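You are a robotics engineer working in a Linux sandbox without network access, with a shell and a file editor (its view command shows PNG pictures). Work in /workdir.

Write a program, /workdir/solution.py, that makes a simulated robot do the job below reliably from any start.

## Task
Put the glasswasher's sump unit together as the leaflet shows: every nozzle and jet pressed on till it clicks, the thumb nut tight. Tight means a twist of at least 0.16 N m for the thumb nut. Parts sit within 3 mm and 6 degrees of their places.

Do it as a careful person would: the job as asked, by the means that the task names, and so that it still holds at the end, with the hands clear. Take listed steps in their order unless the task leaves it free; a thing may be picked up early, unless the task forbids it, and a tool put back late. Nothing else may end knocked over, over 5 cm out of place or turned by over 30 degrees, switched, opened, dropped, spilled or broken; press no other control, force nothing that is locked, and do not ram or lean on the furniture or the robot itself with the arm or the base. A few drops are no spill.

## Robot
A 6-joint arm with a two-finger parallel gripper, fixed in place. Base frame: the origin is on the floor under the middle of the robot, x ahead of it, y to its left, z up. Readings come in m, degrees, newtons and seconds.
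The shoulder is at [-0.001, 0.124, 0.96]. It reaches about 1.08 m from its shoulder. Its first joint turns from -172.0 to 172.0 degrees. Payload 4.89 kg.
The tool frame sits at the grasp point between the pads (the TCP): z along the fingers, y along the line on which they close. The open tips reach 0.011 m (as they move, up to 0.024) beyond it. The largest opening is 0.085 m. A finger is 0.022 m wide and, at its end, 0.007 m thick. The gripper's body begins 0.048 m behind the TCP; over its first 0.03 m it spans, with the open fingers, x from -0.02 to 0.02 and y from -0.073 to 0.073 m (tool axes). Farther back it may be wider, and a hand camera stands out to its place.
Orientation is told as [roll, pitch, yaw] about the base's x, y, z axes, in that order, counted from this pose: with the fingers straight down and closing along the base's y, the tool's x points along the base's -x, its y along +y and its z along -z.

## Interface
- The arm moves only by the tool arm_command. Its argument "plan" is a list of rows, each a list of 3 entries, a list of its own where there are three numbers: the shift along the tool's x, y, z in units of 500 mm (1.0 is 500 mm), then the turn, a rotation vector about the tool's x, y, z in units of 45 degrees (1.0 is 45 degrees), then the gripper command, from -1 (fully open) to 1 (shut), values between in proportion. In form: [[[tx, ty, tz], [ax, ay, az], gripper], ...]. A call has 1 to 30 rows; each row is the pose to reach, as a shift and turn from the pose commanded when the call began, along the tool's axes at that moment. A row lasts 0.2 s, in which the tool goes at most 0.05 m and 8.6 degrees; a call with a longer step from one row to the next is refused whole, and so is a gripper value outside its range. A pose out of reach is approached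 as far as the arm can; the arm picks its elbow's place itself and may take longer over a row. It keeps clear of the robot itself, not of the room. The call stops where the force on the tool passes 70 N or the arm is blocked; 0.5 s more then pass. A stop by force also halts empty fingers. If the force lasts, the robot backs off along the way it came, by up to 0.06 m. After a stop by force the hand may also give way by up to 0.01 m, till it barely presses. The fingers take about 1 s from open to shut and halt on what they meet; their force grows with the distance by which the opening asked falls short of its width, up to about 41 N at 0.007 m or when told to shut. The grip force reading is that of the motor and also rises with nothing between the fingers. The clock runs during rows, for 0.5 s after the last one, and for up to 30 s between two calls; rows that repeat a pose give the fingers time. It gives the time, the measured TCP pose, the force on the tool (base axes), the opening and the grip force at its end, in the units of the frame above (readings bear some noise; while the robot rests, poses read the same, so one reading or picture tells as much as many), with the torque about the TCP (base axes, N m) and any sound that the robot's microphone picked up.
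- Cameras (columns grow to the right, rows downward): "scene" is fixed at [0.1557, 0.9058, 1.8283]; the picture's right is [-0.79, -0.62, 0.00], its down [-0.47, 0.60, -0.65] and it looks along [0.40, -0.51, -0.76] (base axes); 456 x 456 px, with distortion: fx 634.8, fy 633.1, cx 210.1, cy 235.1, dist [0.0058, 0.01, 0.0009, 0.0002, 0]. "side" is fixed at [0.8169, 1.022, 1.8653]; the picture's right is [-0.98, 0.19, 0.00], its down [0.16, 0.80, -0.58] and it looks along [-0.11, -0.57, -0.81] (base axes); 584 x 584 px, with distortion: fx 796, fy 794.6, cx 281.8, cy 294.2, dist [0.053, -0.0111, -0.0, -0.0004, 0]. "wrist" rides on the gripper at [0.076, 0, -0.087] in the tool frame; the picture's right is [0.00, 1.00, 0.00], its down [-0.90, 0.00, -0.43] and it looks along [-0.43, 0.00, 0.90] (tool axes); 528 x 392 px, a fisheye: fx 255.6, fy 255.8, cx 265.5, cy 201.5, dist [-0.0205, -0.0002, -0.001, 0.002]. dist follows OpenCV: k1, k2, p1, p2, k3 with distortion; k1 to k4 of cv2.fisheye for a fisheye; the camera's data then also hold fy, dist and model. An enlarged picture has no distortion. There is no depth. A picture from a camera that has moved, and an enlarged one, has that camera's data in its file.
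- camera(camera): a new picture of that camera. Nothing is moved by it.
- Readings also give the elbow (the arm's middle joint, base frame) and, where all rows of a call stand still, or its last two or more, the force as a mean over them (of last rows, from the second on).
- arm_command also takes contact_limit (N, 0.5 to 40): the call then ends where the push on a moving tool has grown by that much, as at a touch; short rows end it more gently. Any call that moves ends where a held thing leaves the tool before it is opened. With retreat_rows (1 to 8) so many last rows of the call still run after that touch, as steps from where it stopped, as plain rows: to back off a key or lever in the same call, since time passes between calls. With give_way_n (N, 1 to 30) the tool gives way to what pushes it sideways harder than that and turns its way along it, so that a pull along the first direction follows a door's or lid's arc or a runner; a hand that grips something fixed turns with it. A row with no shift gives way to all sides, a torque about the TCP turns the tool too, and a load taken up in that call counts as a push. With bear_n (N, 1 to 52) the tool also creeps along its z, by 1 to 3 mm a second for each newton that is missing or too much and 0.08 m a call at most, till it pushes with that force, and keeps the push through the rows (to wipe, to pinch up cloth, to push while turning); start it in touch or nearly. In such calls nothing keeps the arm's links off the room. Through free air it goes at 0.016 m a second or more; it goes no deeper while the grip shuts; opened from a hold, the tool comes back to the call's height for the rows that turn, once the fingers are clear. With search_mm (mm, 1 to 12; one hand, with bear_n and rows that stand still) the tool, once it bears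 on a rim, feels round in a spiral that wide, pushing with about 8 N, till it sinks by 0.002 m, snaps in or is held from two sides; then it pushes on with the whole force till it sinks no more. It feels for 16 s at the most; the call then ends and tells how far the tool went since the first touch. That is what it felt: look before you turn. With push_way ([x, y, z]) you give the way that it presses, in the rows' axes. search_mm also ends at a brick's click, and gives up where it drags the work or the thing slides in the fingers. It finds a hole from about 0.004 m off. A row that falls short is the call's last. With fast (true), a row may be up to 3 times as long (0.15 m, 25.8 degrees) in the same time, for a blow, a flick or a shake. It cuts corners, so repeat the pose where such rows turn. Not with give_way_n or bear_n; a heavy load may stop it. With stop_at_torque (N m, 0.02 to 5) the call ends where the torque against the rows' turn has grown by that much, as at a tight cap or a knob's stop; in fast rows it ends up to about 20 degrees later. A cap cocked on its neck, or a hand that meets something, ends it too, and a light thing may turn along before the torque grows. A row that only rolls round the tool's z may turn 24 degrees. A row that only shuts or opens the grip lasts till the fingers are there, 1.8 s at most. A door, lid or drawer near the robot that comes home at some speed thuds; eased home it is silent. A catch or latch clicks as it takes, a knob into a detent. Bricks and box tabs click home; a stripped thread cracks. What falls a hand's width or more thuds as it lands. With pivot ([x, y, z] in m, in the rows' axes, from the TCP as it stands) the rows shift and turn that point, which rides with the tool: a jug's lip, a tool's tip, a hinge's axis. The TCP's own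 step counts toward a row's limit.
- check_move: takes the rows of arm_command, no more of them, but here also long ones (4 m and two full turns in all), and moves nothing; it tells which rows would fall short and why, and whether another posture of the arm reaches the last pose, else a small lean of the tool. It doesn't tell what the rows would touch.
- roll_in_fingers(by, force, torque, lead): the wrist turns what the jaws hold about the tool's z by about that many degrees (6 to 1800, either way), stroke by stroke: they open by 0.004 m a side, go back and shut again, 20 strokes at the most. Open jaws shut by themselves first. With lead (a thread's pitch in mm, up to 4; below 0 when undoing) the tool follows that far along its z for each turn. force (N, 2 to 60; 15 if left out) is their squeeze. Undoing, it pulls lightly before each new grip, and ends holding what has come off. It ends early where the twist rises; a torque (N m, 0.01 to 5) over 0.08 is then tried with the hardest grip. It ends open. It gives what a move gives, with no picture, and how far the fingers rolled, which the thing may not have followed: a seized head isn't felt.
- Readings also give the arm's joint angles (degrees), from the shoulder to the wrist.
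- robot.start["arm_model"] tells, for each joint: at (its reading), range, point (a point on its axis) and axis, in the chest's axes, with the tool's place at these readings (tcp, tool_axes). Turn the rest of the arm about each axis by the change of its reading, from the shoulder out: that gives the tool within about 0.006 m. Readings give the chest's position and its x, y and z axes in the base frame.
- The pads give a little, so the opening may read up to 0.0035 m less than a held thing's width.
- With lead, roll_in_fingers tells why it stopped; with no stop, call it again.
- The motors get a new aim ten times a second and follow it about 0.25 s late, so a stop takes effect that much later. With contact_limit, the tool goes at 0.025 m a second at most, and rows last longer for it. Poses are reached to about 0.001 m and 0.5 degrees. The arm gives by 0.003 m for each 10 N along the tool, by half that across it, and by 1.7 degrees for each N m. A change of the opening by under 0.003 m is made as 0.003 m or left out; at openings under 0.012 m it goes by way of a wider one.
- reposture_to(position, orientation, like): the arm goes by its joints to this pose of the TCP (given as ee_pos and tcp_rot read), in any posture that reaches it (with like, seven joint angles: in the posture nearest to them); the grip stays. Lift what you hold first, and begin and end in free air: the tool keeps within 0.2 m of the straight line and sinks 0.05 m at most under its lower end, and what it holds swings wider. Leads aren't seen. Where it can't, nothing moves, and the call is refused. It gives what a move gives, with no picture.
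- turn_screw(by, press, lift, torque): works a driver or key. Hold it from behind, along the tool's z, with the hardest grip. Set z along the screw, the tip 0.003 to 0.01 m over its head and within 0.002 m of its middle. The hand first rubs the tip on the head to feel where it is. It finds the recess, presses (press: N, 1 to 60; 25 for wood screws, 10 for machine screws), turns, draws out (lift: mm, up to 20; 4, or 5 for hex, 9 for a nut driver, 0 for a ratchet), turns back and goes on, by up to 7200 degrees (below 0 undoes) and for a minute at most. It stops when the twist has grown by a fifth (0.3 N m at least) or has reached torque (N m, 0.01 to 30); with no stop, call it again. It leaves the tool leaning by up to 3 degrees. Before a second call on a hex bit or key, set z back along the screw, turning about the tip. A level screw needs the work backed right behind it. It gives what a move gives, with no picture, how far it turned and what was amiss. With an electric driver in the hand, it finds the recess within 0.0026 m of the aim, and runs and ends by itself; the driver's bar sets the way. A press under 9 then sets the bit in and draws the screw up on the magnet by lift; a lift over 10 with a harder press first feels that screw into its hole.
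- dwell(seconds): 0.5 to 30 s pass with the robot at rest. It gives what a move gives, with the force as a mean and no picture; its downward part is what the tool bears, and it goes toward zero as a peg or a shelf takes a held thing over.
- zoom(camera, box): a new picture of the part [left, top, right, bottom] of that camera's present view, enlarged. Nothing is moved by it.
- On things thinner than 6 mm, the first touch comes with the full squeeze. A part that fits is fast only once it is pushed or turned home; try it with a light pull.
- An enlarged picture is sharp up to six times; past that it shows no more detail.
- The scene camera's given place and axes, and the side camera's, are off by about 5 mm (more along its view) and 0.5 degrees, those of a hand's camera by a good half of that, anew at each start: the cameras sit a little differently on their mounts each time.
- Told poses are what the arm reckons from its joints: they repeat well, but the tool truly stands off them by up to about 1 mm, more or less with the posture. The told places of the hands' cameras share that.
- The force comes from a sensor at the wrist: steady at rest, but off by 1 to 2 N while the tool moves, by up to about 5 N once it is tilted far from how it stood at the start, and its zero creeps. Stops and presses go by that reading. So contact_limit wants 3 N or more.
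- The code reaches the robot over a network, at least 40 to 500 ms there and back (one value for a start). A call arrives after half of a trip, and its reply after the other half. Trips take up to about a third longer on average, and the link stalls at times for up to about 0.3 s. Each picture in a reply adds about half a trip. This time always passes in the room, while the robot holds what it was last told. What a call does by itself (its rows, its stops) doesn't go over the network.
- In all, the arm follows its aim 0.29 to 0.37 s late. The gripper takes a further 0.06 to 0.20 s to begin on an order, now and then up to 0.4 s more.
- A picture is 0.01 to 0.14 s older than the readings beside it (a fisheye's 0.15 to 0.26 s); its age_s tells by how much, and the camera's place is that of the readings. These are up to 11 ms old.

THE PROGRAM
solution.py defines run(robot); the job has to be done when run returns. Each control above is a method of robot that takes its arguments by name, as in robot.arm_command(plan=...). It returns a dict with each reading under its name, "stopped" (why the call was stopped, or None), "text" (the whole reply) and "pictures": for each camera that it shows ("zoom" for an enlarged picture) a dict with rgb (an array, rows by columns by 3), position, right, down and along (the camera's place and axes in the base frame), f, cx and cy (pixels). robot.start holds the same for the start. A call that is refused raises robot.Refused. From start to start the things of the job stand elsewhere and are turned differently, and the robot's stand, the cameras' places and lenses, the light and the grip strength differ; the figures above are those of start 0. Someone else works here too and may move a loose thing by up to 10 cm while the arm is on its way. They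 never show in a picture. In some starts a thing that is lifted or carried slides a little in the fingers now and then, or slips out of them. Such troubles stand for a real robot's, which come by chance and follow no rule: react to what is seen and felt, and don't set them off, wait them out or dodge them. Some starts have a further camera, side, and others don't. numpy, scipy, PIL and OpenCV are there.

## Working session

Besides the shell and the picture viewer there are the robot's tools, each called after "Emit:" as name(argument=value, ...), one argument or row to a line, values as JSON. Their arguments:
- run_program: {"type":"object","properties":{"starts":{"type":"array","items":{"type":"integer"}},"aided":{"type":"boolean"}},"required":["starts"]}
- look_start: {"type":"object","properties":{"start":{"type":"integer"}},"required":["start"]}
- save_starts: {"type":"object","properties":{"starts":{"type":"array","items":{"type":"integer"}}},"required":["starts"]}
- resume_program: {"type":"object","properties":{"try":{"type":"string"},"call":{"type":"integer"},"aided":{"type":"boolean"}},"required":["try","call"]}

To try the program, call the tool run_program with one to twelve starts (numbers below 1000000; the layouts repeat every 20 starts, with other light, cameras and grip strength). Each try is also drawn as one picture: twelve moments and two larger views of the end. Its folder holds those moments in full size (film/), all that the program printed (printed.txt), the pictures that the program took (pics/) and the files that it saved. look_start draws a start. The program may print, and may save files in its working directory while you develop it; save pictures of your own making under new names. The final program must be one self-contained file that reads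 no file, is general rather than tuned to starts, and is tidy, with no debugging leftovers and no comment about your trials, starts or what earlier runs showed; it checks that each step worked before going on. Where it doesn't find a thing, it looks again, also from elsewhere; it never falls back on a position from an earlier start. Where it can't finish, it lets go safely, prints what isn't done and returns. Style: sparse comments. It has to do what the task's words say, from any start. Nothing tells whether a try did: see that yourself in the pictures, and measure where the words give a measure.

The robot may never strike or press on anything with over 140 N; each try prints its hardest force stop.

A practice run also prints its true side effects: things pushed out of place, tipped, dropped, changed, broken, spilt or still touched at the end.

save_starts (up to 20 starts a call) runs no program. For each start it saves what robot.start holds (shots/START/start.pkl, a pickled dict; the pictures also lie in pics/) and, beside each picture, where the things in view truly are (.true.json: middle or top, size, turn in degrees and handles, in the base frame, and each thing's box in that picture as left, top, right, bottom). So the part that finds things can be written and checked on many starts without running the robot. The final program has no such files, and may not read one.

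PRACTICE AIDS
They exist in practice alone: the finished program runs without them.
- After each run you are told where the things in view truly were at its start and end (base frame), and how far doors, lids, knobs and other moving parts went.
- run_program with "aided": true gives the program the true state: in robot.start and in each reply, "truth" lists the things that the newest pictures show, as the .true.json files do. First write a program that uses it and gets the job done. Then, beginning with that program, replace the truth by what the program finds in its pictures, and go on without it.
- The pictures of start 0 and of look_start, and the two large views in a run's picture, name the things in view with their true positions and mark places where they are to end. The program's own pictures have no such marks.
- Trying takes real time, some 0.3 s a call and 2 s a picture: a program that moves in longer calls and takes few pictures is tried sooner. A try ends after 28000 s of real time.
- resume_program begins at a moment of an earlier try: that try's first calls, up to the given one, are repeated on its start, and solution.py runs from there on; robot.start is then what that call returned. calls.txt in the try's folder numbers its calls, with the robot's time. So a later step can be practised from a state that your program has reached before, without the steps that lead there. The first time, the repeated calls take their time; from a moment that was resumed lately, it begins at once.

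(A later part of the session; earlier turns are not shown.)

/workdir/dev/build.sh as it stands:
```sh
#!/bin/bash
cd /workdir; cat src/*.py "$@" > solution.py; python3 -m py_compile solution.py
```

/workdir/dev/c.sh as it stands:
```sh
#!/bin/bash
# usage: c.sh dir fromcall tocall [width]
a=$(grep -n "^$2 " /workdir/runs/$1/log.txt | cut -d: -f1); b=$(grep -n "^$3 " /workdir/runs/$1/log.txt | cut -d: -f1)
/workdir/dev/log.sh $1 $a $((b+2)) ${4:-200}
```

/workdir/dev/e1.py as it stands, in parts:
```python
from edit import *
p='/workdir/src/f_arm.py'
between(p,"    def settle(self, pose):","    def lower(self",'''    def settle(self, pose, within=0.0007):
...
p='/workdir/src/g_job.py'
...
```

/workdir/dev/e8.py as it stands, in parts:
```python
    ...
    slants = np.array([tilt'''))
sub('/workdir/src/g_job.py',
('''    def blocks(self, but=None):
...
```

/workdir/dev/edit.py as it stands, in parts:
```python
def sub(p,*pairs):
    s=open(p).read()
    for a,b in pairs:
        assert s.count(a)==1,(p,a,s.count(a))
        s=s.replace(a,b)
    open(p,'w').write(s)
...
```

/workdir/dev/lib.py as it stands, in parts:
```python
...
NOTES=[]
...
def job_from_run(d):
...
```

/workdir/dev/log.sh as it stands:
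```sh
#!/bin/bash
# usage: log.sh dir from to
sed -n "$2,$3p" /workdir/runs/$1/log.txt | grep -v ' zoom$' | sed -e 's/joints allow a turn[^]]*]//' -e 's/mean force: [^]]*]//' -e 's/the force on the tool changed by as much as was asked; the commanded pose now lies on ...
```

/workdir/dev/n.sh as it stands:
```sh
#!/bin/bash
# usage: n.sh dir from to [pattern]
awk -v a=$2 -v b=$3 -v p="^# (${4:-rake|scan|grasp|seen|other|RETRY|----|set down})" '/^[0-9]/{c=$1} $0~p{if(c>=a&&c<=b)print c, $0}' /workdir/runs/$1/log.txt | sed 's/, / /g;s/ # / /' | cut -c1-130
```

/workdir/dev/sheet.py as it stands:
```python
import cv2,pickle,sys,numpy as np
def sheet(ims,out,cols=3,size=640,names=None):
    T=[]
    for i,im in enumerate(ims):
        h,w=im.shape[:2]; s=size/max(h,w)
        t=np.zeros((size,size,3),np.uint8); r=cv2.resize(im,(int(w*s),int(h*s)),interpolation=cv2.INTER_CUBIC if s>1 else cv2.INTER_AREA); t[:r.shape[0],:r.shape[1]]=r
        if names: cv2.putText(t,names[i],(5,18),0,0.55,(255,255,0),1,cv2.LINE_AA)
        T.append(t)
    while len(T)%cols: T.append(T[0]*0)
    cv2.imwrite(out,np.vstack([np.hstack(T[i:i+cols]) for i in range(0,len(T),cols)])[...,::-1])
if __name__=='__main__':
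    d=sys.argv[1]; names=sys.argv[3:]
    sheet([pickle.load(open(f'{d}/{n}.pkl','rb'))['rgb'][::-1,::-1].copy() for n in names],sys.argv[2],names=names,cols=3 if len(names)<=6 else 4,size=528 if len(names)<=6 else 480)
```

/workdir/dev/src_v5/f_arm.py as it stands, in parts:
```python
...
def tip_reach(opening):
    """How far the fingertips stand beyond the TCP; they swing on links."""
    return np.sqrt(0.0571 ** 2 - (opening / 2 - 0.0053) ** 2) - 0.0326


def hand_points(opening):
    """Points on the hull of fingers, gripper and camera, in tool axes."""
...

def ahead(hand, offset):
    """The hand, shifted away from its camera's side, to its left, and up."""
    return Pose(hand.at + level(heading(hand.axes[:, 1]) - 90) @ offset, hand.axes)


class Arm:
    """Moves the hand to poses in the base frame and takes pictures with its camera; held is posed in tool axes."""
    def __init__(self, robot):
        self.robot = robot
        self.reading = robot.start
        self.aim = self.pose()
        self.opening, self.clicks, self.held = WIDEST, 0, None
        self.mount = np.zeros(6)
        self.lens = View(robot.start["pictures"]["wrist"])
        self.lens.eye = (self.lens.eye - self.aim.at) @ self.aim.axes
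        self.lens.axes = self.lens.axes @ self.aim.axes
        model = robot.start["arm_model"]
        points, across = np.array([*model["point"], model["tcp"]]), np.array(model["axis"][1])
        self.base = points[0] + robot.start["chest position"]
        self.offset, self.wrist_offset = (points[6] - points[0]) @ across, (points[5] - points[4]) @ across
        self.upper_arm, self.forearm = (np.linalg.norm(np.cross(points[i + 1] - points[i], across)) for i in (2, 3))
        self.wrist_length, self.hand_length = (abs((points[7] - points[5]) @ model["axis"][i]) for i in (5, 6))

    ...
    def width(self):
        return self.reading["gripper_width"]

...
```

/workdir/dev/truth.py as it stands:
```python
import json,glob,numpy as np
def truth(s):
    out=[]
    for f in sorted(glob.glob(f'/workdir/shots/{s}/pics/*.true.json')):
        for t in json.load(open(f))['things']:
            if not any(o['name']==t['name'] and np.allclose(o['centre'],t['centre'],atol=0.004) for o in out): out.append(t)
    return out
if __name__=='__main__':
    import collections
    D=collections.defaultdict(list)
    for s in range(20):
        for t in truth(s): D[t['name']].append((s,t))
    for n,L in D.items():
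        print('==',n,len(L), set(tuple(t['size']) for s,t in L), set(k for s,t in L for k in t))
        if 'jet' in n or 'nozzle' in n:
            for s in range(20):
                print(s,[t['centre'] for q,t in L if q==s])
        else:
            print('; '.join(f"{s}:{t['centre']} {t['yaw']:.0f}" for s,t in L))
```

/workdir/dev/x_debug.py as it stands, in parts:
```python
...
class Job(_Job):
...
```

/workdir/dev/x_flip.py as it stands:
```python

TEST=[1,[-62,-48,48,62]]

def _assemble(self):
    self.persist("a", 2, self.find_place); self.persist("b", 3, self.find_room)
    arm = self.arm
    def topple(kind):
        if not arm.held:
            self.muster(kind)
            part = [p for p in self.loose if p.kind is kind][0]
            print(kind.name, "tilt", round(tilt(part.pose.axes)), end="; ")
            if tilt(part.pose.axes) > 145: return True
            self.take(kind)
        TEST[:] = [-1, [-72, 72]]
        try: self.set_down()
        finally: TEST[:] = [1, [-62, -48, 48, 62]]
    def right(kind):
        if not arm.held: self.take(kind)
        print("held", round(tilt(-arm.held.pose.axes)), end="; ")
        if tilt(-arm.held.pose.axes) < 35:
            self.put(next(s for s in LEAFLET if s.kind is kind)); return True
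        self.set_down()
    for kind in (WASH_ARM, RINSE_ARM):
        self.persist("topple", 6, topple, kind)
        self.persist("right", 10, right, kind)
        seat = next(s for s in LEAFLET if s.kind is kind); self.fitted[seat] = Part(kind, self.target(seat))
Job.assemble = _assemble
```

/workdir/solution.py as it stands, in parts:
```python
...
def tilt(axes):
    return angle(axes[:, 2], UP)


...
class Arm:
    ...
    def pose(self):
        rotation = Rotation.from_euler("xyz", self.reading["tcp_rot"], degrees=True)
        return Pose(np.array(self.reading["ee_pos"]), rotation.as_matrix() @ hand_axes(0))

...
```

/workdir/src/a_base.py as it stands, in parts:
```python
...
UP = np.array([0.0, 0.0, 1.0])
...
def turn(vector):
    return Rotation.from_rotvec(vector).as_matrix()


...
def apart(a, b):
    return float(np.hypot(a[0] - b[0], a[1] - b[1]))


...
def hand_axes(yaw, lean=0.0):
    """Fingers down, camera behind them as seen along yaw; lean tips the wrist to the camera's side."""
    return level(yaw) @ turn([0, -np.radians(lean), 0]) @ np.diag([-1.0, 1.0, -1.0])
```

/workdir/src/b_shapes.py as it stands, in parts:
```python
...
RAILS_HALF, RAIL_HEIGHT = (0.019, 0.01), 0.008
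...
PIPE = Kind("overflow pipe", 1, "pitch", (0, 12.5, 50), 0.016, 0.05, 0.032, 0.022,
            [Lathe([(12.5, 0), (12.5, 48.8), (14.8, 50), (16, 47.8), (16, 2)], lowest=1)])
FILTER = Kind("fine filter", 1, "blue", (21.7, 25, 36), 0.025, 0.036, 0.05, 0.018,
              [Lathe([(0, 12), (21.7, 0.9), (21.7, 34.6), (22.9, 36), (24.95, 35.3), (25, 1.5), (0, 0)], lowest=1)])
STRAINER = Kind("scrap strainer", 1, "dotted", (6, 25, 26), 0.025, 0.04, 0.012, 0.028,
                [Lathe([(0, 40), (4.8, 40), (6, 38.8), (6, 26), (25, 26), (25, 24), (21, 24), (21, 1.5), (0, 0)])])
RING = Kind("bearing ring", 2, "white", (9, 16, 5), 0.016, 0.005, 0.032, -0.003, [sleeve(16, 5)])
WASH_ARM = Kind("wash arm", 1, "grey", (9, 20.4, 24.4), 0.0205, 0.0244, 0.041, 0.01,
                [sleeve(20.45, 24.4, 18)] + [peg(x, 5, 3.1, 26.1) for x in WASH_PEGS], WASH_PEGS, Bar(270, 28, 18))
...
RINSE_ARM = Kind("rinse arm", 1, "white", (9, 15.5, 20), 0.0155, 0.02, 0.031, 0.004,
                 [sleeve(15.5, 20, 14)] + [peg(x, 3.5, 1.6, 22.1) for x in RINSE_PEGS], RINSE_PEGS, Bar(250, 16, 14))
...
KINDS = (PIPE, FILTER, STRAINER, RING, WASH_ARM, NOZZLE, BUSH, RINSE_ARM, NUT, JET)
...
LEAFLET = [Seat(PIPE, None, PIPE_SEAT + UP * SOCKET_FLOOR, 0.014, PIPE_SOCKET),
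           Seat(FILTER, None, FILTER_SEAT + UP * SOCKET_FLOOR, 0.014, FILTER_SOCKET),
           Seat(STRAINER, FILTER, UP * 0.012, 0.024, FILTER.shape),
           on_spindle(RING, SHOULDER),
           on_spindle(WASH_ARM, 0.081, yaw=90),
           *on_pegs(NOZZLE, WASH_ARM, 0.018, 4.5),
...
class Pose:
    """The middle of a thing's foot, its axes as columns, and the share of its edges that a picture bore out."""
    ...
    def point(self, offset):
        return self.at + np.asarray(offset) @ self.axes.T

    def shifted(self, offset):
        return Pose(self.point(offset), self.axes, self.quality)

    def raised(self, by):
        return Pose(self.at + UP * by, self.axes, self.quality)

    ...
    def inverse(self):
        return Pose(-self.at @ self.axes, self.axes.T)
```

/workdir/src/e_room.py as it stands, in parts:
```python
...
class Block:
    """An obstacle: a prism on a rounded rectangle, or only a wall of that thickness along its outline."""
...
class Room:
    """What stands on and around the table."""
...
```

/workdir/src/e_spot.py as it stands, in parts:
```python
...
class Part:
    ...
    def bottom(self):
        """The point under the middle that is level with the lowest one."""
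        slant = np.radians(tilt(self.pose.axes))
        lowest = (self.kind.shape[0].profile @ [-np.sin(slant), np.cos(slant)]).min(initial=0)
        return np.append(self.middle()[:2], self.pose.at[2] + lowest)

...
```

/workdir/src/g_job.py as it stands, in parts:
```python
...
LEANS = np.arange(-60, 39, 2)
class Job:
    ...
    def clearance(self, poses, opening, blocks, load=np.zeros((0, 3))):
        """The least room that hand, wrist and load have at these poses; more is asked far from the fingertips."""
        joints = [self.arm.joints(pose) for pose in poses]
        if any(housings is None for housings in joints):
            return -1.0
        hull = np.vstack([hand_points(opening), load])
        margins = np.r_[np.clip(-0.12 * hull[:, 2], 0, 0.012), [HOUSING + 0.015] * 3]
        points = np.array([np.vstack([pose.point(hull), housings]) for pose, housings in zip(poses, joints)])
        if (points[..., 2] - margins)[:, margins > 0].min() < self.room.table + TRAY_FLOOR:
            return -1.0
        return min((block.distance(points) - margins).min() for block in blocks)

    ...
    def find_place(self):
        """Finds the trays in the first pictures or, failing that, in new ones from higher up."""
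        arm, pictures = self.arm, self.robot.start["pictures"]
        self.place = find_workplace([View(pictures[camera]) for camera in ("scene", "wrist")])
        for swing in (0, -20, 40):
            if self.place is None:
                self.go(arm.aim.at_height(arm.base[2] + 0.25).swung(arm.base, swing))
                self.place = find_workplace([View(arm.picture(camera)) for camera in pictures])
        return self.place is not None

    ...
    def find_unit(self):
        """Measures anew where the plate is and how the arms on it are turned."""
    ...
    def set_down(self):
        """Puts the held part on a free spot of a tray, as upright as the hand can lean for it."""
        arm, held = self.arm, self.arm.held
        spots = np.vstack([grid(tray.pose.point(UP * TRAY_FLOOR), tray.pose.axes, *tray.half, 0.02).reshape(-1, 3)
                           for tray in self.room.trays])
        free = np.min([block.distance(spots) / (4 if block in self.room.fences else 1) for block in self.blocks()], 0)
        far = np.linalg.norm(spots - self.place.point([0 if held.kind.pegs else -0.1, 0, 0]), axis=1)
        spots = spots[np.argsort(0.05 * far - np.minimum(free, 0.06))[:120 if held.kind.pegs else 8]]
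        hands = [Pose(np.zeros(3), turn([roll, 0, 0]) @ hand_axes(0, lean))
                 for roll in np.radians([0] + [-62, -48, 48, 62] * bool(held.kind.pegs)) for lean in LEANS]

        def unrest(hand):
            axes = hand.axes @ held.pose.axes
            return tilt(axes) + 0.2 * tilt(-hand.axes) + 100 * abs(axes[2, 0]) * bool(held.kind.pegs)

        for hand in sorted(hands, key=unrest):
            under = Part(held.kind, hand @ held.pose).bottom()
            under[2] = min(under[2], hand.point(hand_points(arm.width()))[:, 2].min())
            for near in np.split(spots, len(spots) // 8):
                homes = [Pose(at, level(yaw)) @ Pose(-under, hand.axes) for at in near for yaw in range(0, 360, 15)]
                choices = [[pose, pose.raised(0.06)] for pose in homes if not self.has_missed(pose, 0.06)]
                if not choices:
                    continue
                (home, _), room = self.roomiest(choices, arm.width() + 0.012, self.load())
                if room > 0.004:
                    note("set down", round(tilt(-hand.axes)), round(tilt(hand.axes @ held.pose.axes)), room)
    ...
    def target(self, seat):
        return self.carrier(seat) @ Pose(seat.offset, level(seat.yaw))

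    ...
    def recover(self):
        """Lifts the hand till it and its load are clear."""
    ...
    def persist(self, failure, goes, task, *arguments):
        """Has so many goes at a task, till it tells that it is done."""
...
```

Emit:
run_program(
  starts=[66],
)

```text
start 66: the program ran to its end; ended at 422 s after 122 calls; force stops 0; side effects: none; picture: runs/049_start66/film.png
truly, at the start (base frame, m): sump plate middle [0.621, 0.151, 0.799], turned -90.0 degrees; fine filter middle [0.725, -0.094, 0.744], turned -90.0 degrees; scrap strainer middle [0.862, -0.217, 0.74], turned -150.0 degrees; overflow pipe middle [0.719, -0.232, 0.751], turned -90.0 degrees; bearing ring middle [0.712, 0.358, 0.736], turned -90.0 degrees; wash arm middle [0.627, 0.492, 0.739], turned 180.0 degrees; spacer bush middle [0.786, 0.293, 0.728], turned -17.0 degrees; rinse arm middle [0.627, 0.424, 0.737], turned 180.0 degrees; bearing ring middle [0.637, 0.358, 0.736], turned -90.0 degrees; wash nozzle middle [0.587, -0.081, 0.734], turned -90.0 degrees; wash nozzle middle [0.44, 0.103, 0.728], turned -95.0 degrees; wash nozzle middle [0.75, -0.314, 0.728], turned 11.0 degrees; wash nozzle middle [0.433, 0.054, 0.728], turned -163.0 degrees; rinse jet middle [0.49, -0.308, 0.728], turned -54.0 degrees; rinse jet middle [0.487, -0.212, 0.734], turned -15.0 degrees; rinse jet middle [0.488, -0.154, 0.734], turned -164.0 degrees
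truly, at the end (base frame, m): sump plate middle [0.621, 0.151, 0.799], turned -90.0 degrees; fine filter middle [0.725, -0.094, 0.744], turned -90.0 degrees; scrap strainer middle [0.862, -0.217, 0.74], turned -150.0 degrees; overflow pipe middle [0.719, -0.232, 0.751], turned -90.0 degrees; bearing ring middle [0.712, 0.358, 0.736], turned -90.0 degrees; wash arm middle [0.557, -0.211, 0.745], turned 90.0 degrees; spacer bush middle [0.786, 0.293, 0.728], turned -17.0 degrees; rinse arm middle [0.627, 0.424, 0.737], turned 180.0 degrees; bearing ring middle [0.637, 0.358, 0.736], turned -90.0 degrees; wash nozzle middle [0.587, -0.081, 0.734], turned -90.0 degrees; wash nozzle middle [0.44, 0.103, 0.728], turned -95.0 degrees; wash nozzle middle [0.75, -0.314, 0.728], turned 11.0 degrees; wash nozzle middle [0.433, 0.054, 0.728], turned -163.0 degrees; rinse jet middle [0.49, -0.308, 0.728], turned -54.0 degrees; rinse jet middle [0.487, -0.212, 0.734], turned -15.0 degrees; rinse jet middle [0.488, -0.154, 0.734], turned -164.0 degrees
wash arm tilt 0; wash arm tilt 2; wash arm tilt 2; wash arm tilt 2; wash arm tilt 2; wash arm tilt 2; Not done: topple.
Not fitted: overflow pipe, fine filter, scrap strainer, bearing ring, wash arm, wash nozzle, wash nozzle, wash nozzle, wash nozzle, spacer bush, rinse arm, bearing ring, thumb nut, rinse jet, rinse jet, rinse jet, rinse jet
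```

```bash
cd /workdir/dev && ./n.sh 049_start66 30 70 "set down"; ./c.sh 049_start66 38 44 140 | cut -c1-140
```

```text
37 set down 0 0 4.0
55 set down 2 0 4.8
70 set down 2 0 4.6
38 mv 30 t=93 [543.3 -90.2 917.7] [-0.2 0.0 -89.8] F [0.0 0.0 -1.2] M [0.0 0.01 0.0] w=40.8 | 
39 mv 8 t=95 [537.6 -129.7 783.1] [-0.2 -0.1 -89.8] F [-0.1 0.7 -0.3] M [-0.11 -0.03 0.0] w=40.8 | 
40 mv 2 t=96 [537.4 -129.3 769.6] [-0.2 -0.1 -89.8] F [0.3 0.0 -1.2] M [0.01 0.04 0.0] w=40.8 | 
41 mv 15 lim=3 t=98 [537.5 -129.6 763.5] [-0.2 0.1 -89.8] F [0.3 -0.2 0.7] M [0.08 0.0 -0.01] w=40.8 |  stopped in row 8: TOUCH
42 mv 1 t=100 [537.5 -129.6 763.5] [-0.2 0.1 -89.8] F [0.2 0.3 0.5] M [-0.04 0.02 -0.01] w=45.2 |  
43 mv 1 t=101 [537.5 -129.6 763.5] [-0.2 0.1 -89.8] F [0.1 0.3 0.3] M [-0.04 0.01 0.0] w=53.2 |  
44 mv 3 t=102 [537.1 -129.2 817.4] [-0.1 0.1 -89.8] F [0.3 0.2 -0.1] M [-0.02 0.02 -0.03] w=53.2 | 
45 mv 18 t=107 [613.5 -129.8 992.1] [-0.1 0.0 -0.5] F [-0.2 0.0 -0.1] M [-0.01 -0.04 -0.01] w=85.2 | 
```

```bash
cd /workdir/dev && python3 - <<'E'
from edit import *
sub('/workdir/src/f_arm.py',('''def ahead(hand''','''def leeway(points):
    """The room that points of the hand need beyond their own: more the farther they are from the fingertips."""
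    return np.clip(-0.12 * points[:, 2], 0, 0.012)


def ahead(hand'''))
sub('/workdir/src/g_job.py',
("np.r_[np.clip(-0.12 * hull[:, 2], 0, 0.012),","np.r_[leeway(hull),"),
("at these poses; more is asked far from the fingertips.","at these poses."),
("        for hand in sorted(hands, key=unrest):\n","        hull = hand_points(arm.width() + 0.012)\n        for hand in sorted(hands, key=unrest):\n"),
("hand.point(hand_points(arm.width()))[:, 2].min())","(hand.point(hull)[:, 2] - 1.1 * leeway(hull)).min())"))
E
cat > t.py <<'E'
from lib import *
import time
for d in ('049_start66','045_start81','045_start79'):
  r,job=job_from_run(d); job.leave_at=lambda h: print('drop',round((Part(job.arm.held.kind,h@job.arm.held.pose).bottom()[2]-job.room.table-0.006)*1000,1),end=' ')
  job.loose=[p for p in job.loose if p.kind not in (PIPE,FILTER,STRAINER,WASH_ARM)]
  for kind in (WASH_ARM,RINSE_ARM):
    job.loose=[p for p in job.loose if p.kind is not kind]
    for roll in (180,90):
        hand=Pose(UP*(tip_reach(kind.width)-0.002),hand_axes(0)); part=Pose(np.zeros(3),turn([np.radians(roll),0,0])).shifted(-UP*kind.height/2)
        job.arm.held=Part(kind,hand.inverse()@part); job.arm.reading['gripper_width']=kind.width if roll==180 else kind.height
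        t=time.time(); job.set_down(); print(kind.name,roll,NOTES[-1][1:3],f'{time.time()-t:.0f}s',end='; ')
  print()
E
python3 t.py
```

```text
drop 10.6 wash arm 180 (62, 118) 0s; drop 8.1 wash arm 90 (62, 28) 1s; drop 11.7 rinse arm 180 (62, 118) 0s; drop 11.8 rinse arm 90 (62, 28) 0s; 
drop 10.6 wash arm 180 (62, 118) 0s; drop 8.1 wash arm 90 (62, 28) 1s; drop 11.7 rinse arm 180 (62, 118) 0s; drop 11.8 rinse arm 90 (62, 28) 0s; 
drop 10.6 wash arm 180 (62, 118) 0s; drop 8.1 wash arm 90 (62, 28) 1s; drop 11.7 rinse arm 180 (62, 118) 0s; drop 11.8 rinse arm 90 (62, 28) 0s; 
```

```bash
cd /workdir/dev && python3 - <<'E'
from edit import *
sub('/workdir/src/g_job.py',
('''        hands = [Pose(np.zeros(3), turn([roll, 0, 0]) @ hand_axes(0, lean))
                 for roll in np.radians([0] + [-62, -48, 48, 62] * bool(held.kind.pegs)) for lean in LEANS]
''','''        most = np.radians(62 if tilt(-held.pose.axes) > 135 else 48) * bool(held.kind.pegs)
        hands = [Pose(np.zeros(3), turn([roll, 0, 0]) @ hand_axes(0, lean)) for roll in {0, -most, most} for lean in LEANS]
'''))
E
cat > flip.sh <<'E'
cd /workdir; dev/build.sh dev/x_debug.py dev/x_flip.py; sed -i 's/most = np.radians(62 if/most = np.radians(72 if TEST[0] < 0 else 62 if/; s/return tilt(axes) + 0.2/return TEST[0] * tilt(axes) + 0.2/' solution.py; grep -c "TEST\[" solution.py
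E
bash flip.sh
```

```text
4
```

Emit:
run_program(
  starts=[66],
)

```text
start 66: the program ran to its end; ended at 211 s after 102 calls; force stops 0; side effects: none; picture: runs/050_start66/film.png
truly, at the start (base frame, m): sump plate middle [0.621, 0.151, 0.799], turned -90.0 degrees; fine filter middle [0.725, -0.094, 0.744], turned -90.0 degrees; scrap strainer middle [0.862, -0.217, 0.74], turned -150.0 degrees; overflow pipe middle [0.719, -0.232, 0.751], turned -90.0 degrees; bearing ring middle [0.712, 0.358, 0.736], turned -90.0 degrees; wash arm middle [0.627, 0.492, 0.739], turned 180.0 degrees; spacer bush middle [0.786, 0.293, 0.728], turned -17.0 degrees; rinse arm middle [0.627, 0.424, 0.737], turned 180.0 degrees; bearing ring middle [0.637, 0.358, 0.736], turned -90.0 degrees; wash nozzle middle [0.587, -0.081, 0.734], turned -90.0 degrees; wash nozzle middle [0.44, 0.103, 0.728], turned -95.0 degrees; wash nozzle middle [0.75, -0.314, 0.728], turned 11.0 degrees; wash nozzle middle [0.433, 0.054, 0.728], turned -163.0 degrees; rinse jet middle [0.49, -0.308, 0.728], turned -54.0 degrees; rinse jet middle [0.487, -0.212, 0.734], turned -15.0 degrees; rinse jet middle [0.488, -0.154, 0.734], turned -164.0 degrees
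truly, at the end (base frame, m): sump plate middle [0.621, 0.151, 0.799], turned -90.0 degrees; fine filter middle [0.725, -0.094, 0.744], turned -90.0 degrees; scrap strainer middle [0.862, -0.217, 0.74], turned -150.0 degrees; overflow pipe middle [0.719, -0.232, 0.751], turned -90.0 degrees; bearing ring middle [0.712, 0.358, 0.736], turned -90.0 degrees; wash arm middle [0.524, -0.169, 0.748], turned -62.0 degrees; spacer bush middle [0.786, 0.293, 0.728], turned -17.0 degrees; rinse arm middle [0.627, 0.424, 0.737], turned 180.0 degrees; bearing ring middle [0.637, 0.358, 0.736], turned -90.0 degrees; wash nozzle middle [0.587, -0.081, 0.734], turned -90.0 degrees; wash nozzle middle [0.44, 0.103, 0.728], turned -95.0 degrees; wash nozzle middle [0.75, -0.314, 0.728], turned 11.0 degrees; wash nozzle middle [0.433, 0.054, 0.728], turned -163.0 degrees; rinse jet middle [0.49, -0.308, 0.728], turned -54.0 degrees; rinse jet middle [0.487, -0.212, 0.734], turned -15.0 degrees; rinse jet middle [0.489, -0.191, 0.733], turned -126.0 degrees
wash arm tilt 0; wash arm tilt 0; Trying again: the hand was held up on its way
wash arm tilt 0; Trying again: the hand was held up on its way
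wash arm tilt 1; Not done: topple.
Not fitted: overflow pipe, fine filter, scrap strainer, bearing ring, wash arm, wash nozzle, wash nozzle, wash nozzle, wash nozzle, spacer bush, rinse arm, bearing ring, thumb nut, rinse jet, rinse jet, rinse jet, rinse jet
```

```bash
cd /workdir/dev && ./n.sh 050_start66 30 102 "set down"; ./c.sh 050_start66 38 44 140 | cut -c1-130;  ./c.sh 050_start66 45 102 220 | grep -B3 "held up" | cut -c1-220
```

```text
37 set down 72 72 11.7
54 set down 72 72 13.1
76 set down 72 72 10.7
95 set down 72 73 10.7
38 mv 30 t=64 [575.1 -142.7 924.5] [-43.3 4.9 -47.9] F [1.5 2.6 -4.0] M [-0.4 0.37 0.08] w=40.8 | 
39 mv 10 t=67 [575.1 -142.7 804.6] [-72.1 -0.1 -59.7] F [2.3 3.0 -4.4] M [-0.26 0.43 0.17] w=40.8 | 
40 mv 2 t=68 [575.1 -142.6 791.3] [-72.1 -0.1 -59.7] F [2.1 3.1 -5.0] M [-0.31 0.5 0.19] w=40.8 | 
41 mv 15 lim=3 t=72 [575.0 -142.8 771.4] [-72.1 0.0 -59.7] F [2.5 3.5 -4.8] M [-0.33 0.49 0.21] w=40.8 | 
42 mv 1 t=74 [575.0 -142.8 771.4] [-72.1 0.0 -59.7] F [2.5 3.4 -3.8] M [-0.33 0.51 0.2] w=45.2 |  
43 mv 1 t=75 [574.1 -143.3 772.4] [-72.0 0.0 -59.7] F [0.1 1.8 -0.5] M [-0.32 0.56 0.14] w=52.4 |  
44 mv 5 t=77 [599.4 -128.2 839.3] [-72.0 0.0 -59.7] F [2.2 3.2 -4.5] M [-0.38 0.59 0.16] w=53.2 | 
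45 mv 19 t=82 [650.9 -143.2 991.1] [0.1 -0.2 -0.4] F [-0.5 0.4 0.3] M [-0.06 -0.08 -0.01] w=85.2 | 
59 mv 1 t=114 [573.5 -159.4 772.7] [-71.9 0.5 -46.8] F [2.1 3.1 -3.2] M [-0.42 0.42 0.09] w=53.2 |  
60 mv 5 t=116 [593.7 -139.3 840.5] [-71.8 0.5 -46.7] F [2.5 3.2 -4.0] M [-0.44 0.49 0.03] w=53.2 | 
61 mv 18 t=118 [602.2 -142.6 992.2] [-71.5 0.8 -39.5] F [2.6 3.3 -3.2] M [-0.42 0.38 -0.05] w=85.2 |  stops so far: 1 stopped in row 7: the arm was blocked (arm near the robot's body); the commanded pose is now the measu
# RETRY the hand was held up on its way
--
81 mv 1 t=162 [572.3 -158.9 772.5] [-72.0 0.4 -45.1] F [1.3 2.2 -1.5] M [-0.37 0.37 0.02] w=52.9 |   stops so far: 1
82 mv 5 t=163 [593.0 -138.6 840.6] [-72.0 0.4 -45.1] F [2.3 3.1 -3.6] M [-0.41 0.41 0.03] w=53.2 |  stops so far: 1
83 mv 18 t=165 [599.5 -141.2 991.2] [-71.5 0.1 -39.8] F [2.9 3.3 -3.1] M [-0.41 0.39 -0.07] w=85.2 | out of reach approached as far as the arm can: row 7 (row 7: the arm would meet the robot's body; short by 0.004 m and 
# RETRY the hand was held up on its way
```

```bash
cd /workdir/dev && cat > mkresume.py <<'E'
# usage: mkresume.py rundir n_fitted n_steps > extra.py ; for resume_program
from lib import *
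r,job=job_from_run(sys.argv[1]); n=int(sys.argv[2]); m=int(sys.argv[3]); s=job.robot.start
L=lambda v: v.tolist() if isinstance(v,np.ndarray) else {k:L(x) for k,x in v.items()} if isinstance(v,dict) else [L(x) for x in v] if isinstance(v,(list,tuple)) else float(v) if isinstance(v,np.floating) else v
P=lambda p:f"Pose(np.array({L(p.at)}),np.array({L(p.axes)}))"
B=lambda b:f"Block({P(b.pose)},{L(b.half)},{b.height},{b.rounding},{b.wall})"
st={k:L(s[k]) for k in('ee_pos','tcp_rot','arm_model','chest position')}; st['pictures']={'wrist':{k:L(v) for k,v in s['pictures']['wrist'].items() if k!='rgb'}}
done=[x.kind for x in LEAFLET[:n+1]]; loose=[]
for p in sorted(job.loose,key=lambda p:apart(p.pose.at,job.room.plate.at)):
    if p.kind in done: done.remove(p.kind)
    else: loose.append(p)
print(f'''
_init=Arm.__init__
def _arm(self,robot):
    now=robot.start; robot.start={st}; robot.start['pictures']['wrist']['rgb']=np.zeros((392,528,3),np.uint8)
    _init(self,robot); self.reading=now; self.aim=self.pose(); self.mount=np.array({L(r.mount)})
Arm.__init__=_arm
def _assemble(self):
    self.place={P(job.place)}; room=self.room=Room.__new__(Room); room.plate={P(job.room.plate)}; room.table=room.plate.at[2]
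    room.brink={B(job.room.brink)}; room.trays=[{",".join(map(B,job.room.trays))}]; room.fences=[{",".join(map(B,job.room.fences))}]
    self.loose=[{",".join(f"Part(KINDS[{KINDS.index(p.kind)}],{P(p.pose)})" for p in loose)}]
    self.rails=[{",".join(B(Block(Pose(p.pose.at,job.place.axes).raised(-RAIL_HEIGHT),RAILS_HALF,RAIL_HEIGHT)) for p in job.loose if p.kind is RING)}]
    for seat in LEAFLET[:{n}]: self.fitted[seat]=Part(seat.kind,self.target(seat))
    self.recover(); self.find_unit()
    for seat in LEAFLET[{n}:{n+m}]: self.persist(seat.kind.name,12,self.step,seat)
Job.assemble=_assemble
''')
E
python3 mkresume.py 047_start66 10 2 > /tmp/res.py; cd ..; dev/build.sh dev/x_debug.py /tmp/res.py; sed -n 297,301p runs/047_start66/calls.txt | cut -c1-100
```

```text
297 496.9 s arm_command
298 500.1 s arm_command
299 501.9 s arm_command
300 503.4 s arm_command
301 505.8 s arm_command
```

Emit:
resume_program(
  try="047_start66",
  call=299,
)

```text
start 66: the program ran to its end; ended at 682 s after 71 calls; force stops 0; side effects: none; picture: runs/051_start66/film.png
truly, at the start (base frame, m): sump plate middle [0.621, 0.151, 0.799], turned -90.0 degrees; fine filter middle [0.725, -0.094, 0.744], turned -90.0 degrees; scrap strainer middle [0.862, -0.217, 0.74], turned -150.0 degrees; overflow pipe middle [0.719, -0.232, 0.751], turned -90.0 degrees; bearing ring middle [0.712, 0.358, 0.736], turned -90.0 degrees; wash arm middle [0.627, 0.492, 0.739], turned 180.0 degrees; spacer bush middle [0.786, 0.293, 0.728], turned -17.0 degrees; rinse arm middle [0.627, 0.424, 0.737], turned 180.0 degrees; bearing ring middle [0.637, 0.358, 0.736], turned -90.0 degrees; wash nozzle middle [0.587, -0.081, 0.734], turned -90.0 degrees; wash nozzle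 middle [0.44, 0.103, 0.728], turned -95.0 degrees; wash nozzle middle [0.75, -0.314, 0.728], turned 11.0 degrees; wash nozzle middle [0.433, 0.054, 0.728], turned -163.0 degrees; rinse jet middle [0.49, -0.308, 0.728], turned -54.0 degrees; rinse jet middle [0.487, -0.212, 0.734], turned -15.0 degrees; rinse jet middle [0.488, -0.154, 0.734], turned -164.0 degrees
truly, at the end (base frame, m): sump plate middle [0.621, 0.151, 0.799], turned -90.0 degrees; fine filter middle [0.572, 0.236, 0.76], turned -40.0 degrees; scrap strainer middle [0.571, 0.236, 0.774], turned -63.0 degrees; overflow pipe middle [0.571, 0.066, 0.767], turned -70.0 degrees; bearing ring middle [0.712, 0.358, 0.736], turned -90.0 degrees; wash arm middle [0.622, 0.151, 0.813], turned 139.0 degrees; spacer bush middle [0.622, 0.151, 0.832], turned 20.0 degrees; rinse arm middle [0.557, 0.382, 0.738], turned 159.0 degrees; bearing ring middle [0.621, 0.151, 0.797], turned -87.0 degrees; wash nozzle middle [0.708, 0.075, 0.826], turned -54.0 degrees; wash nozzle middle [0.667, 0.111, 0.826], turned 153.0 degrees; wash nozzle middle [0.535, 0.227, 0.826], turned 50.0 degrees; wash nozzle middle [0.577, 0.191, 0.826], turned -16.0 degrees; rinse jet middle [0.49, -0.308, 0.728], turned -54.0 degrees; rinse jet middle [0.487, -0.212, 0.734], turned -15.0 degrees; rinse jet middle [0.488, -0.154, 0.734], turned -164.0 degrees
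Trying again: the rinse arm doesn't lie as it seemed
Trying again: the fingers met something
Trying again: the rinse arm doesn't lie as it seemed
Trying again: the rinse arm doesn't lie as it seemed
Trying again: the hand was held up on its way
Trying again: the hand was held up on its way
Trying again: the hand was held up on its way
Trying again: the hand was held up on its way
Trying again: the hand was held up on its way
Trying again: the hand was held up on its way
Not done: rinse arm.
Not fitted: rinse arm, bearing ring, thumb nut, rinse jet, rinse jet, rinse jet, rinse jet
```

```bash
cd /workdir && ls . src dev && wc src/* && cat dev/build.sh && ls runs | tail -20
```

```text
.:
__pycache__
dev
pics
runs
shots
solution.py
src
start0

dev:
a.png
b.png
base.py
build.sh
c.sh
e1.py
e2.py
e3.py
e4.py
e5.py
e6.py
e7.py
e8.py
edit.py
fin.py
flip.sh
geo.py
lib.py
log.sh
mkresume.py
n.sh
pics.py
prof.py
scene0.png
scene1.png
sheet.py
side0.png
side1.png
src_v1
src_v2
src_v3
src_v4
src_v5
sum.py
t.py
t2.py
t_aim.py
t_arm.py
t_bar.py
t_blob.py
t_grasp.py
t_gut.py
t_held.py
t_inv.py
t_press.py
t_rake.py
t_reach.py
t_rec.py
t_ring.py
t_survey.py
t_tries.py
t_unit.py
truth.py
vis.py
wrist0.png
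wrist1.png
x_cap.py
x_debug.py
x_drop.py
x_e.py
x_empty.py
x_flip.py
x_gut.py
x_mini.py
x_peg.py
x_pos.py
x_probe.py
x_survey.py
x_tumble.py
z.sh

src:
a_base.py
b_shapes.py
c_view.py
d_fit.py
e_room.py
e_spot.py
f_arm.py
g_job.py
   74   197  1619 src/a_base.py
  215  1334 10191 src/b_shapes.py
   69   307  2805 src/c_view.py
  171  1169  8881 src/d_fit.py
  144   879  7015 src/e_room.py
  220  1466 11977 src/e_spot.py
  172  1009  8649 src/f_arm.py
  831  5087 44935 src/g_job.py
 1896 11448 96072 total
#!/bin/bash
cd /workdir; cat src/*.py "$@" > solution.py; python3 -m py_compile solution.py
045_start85
046_start86
046_start87
046_start88
046_start89
046_start90
046_start91
046_start92
046_start93
047_start61
047_start62
047_start63
047_start64
047_start65
047_start66
048_start62
048_start66
049_start66
050_start66
051_start66
```

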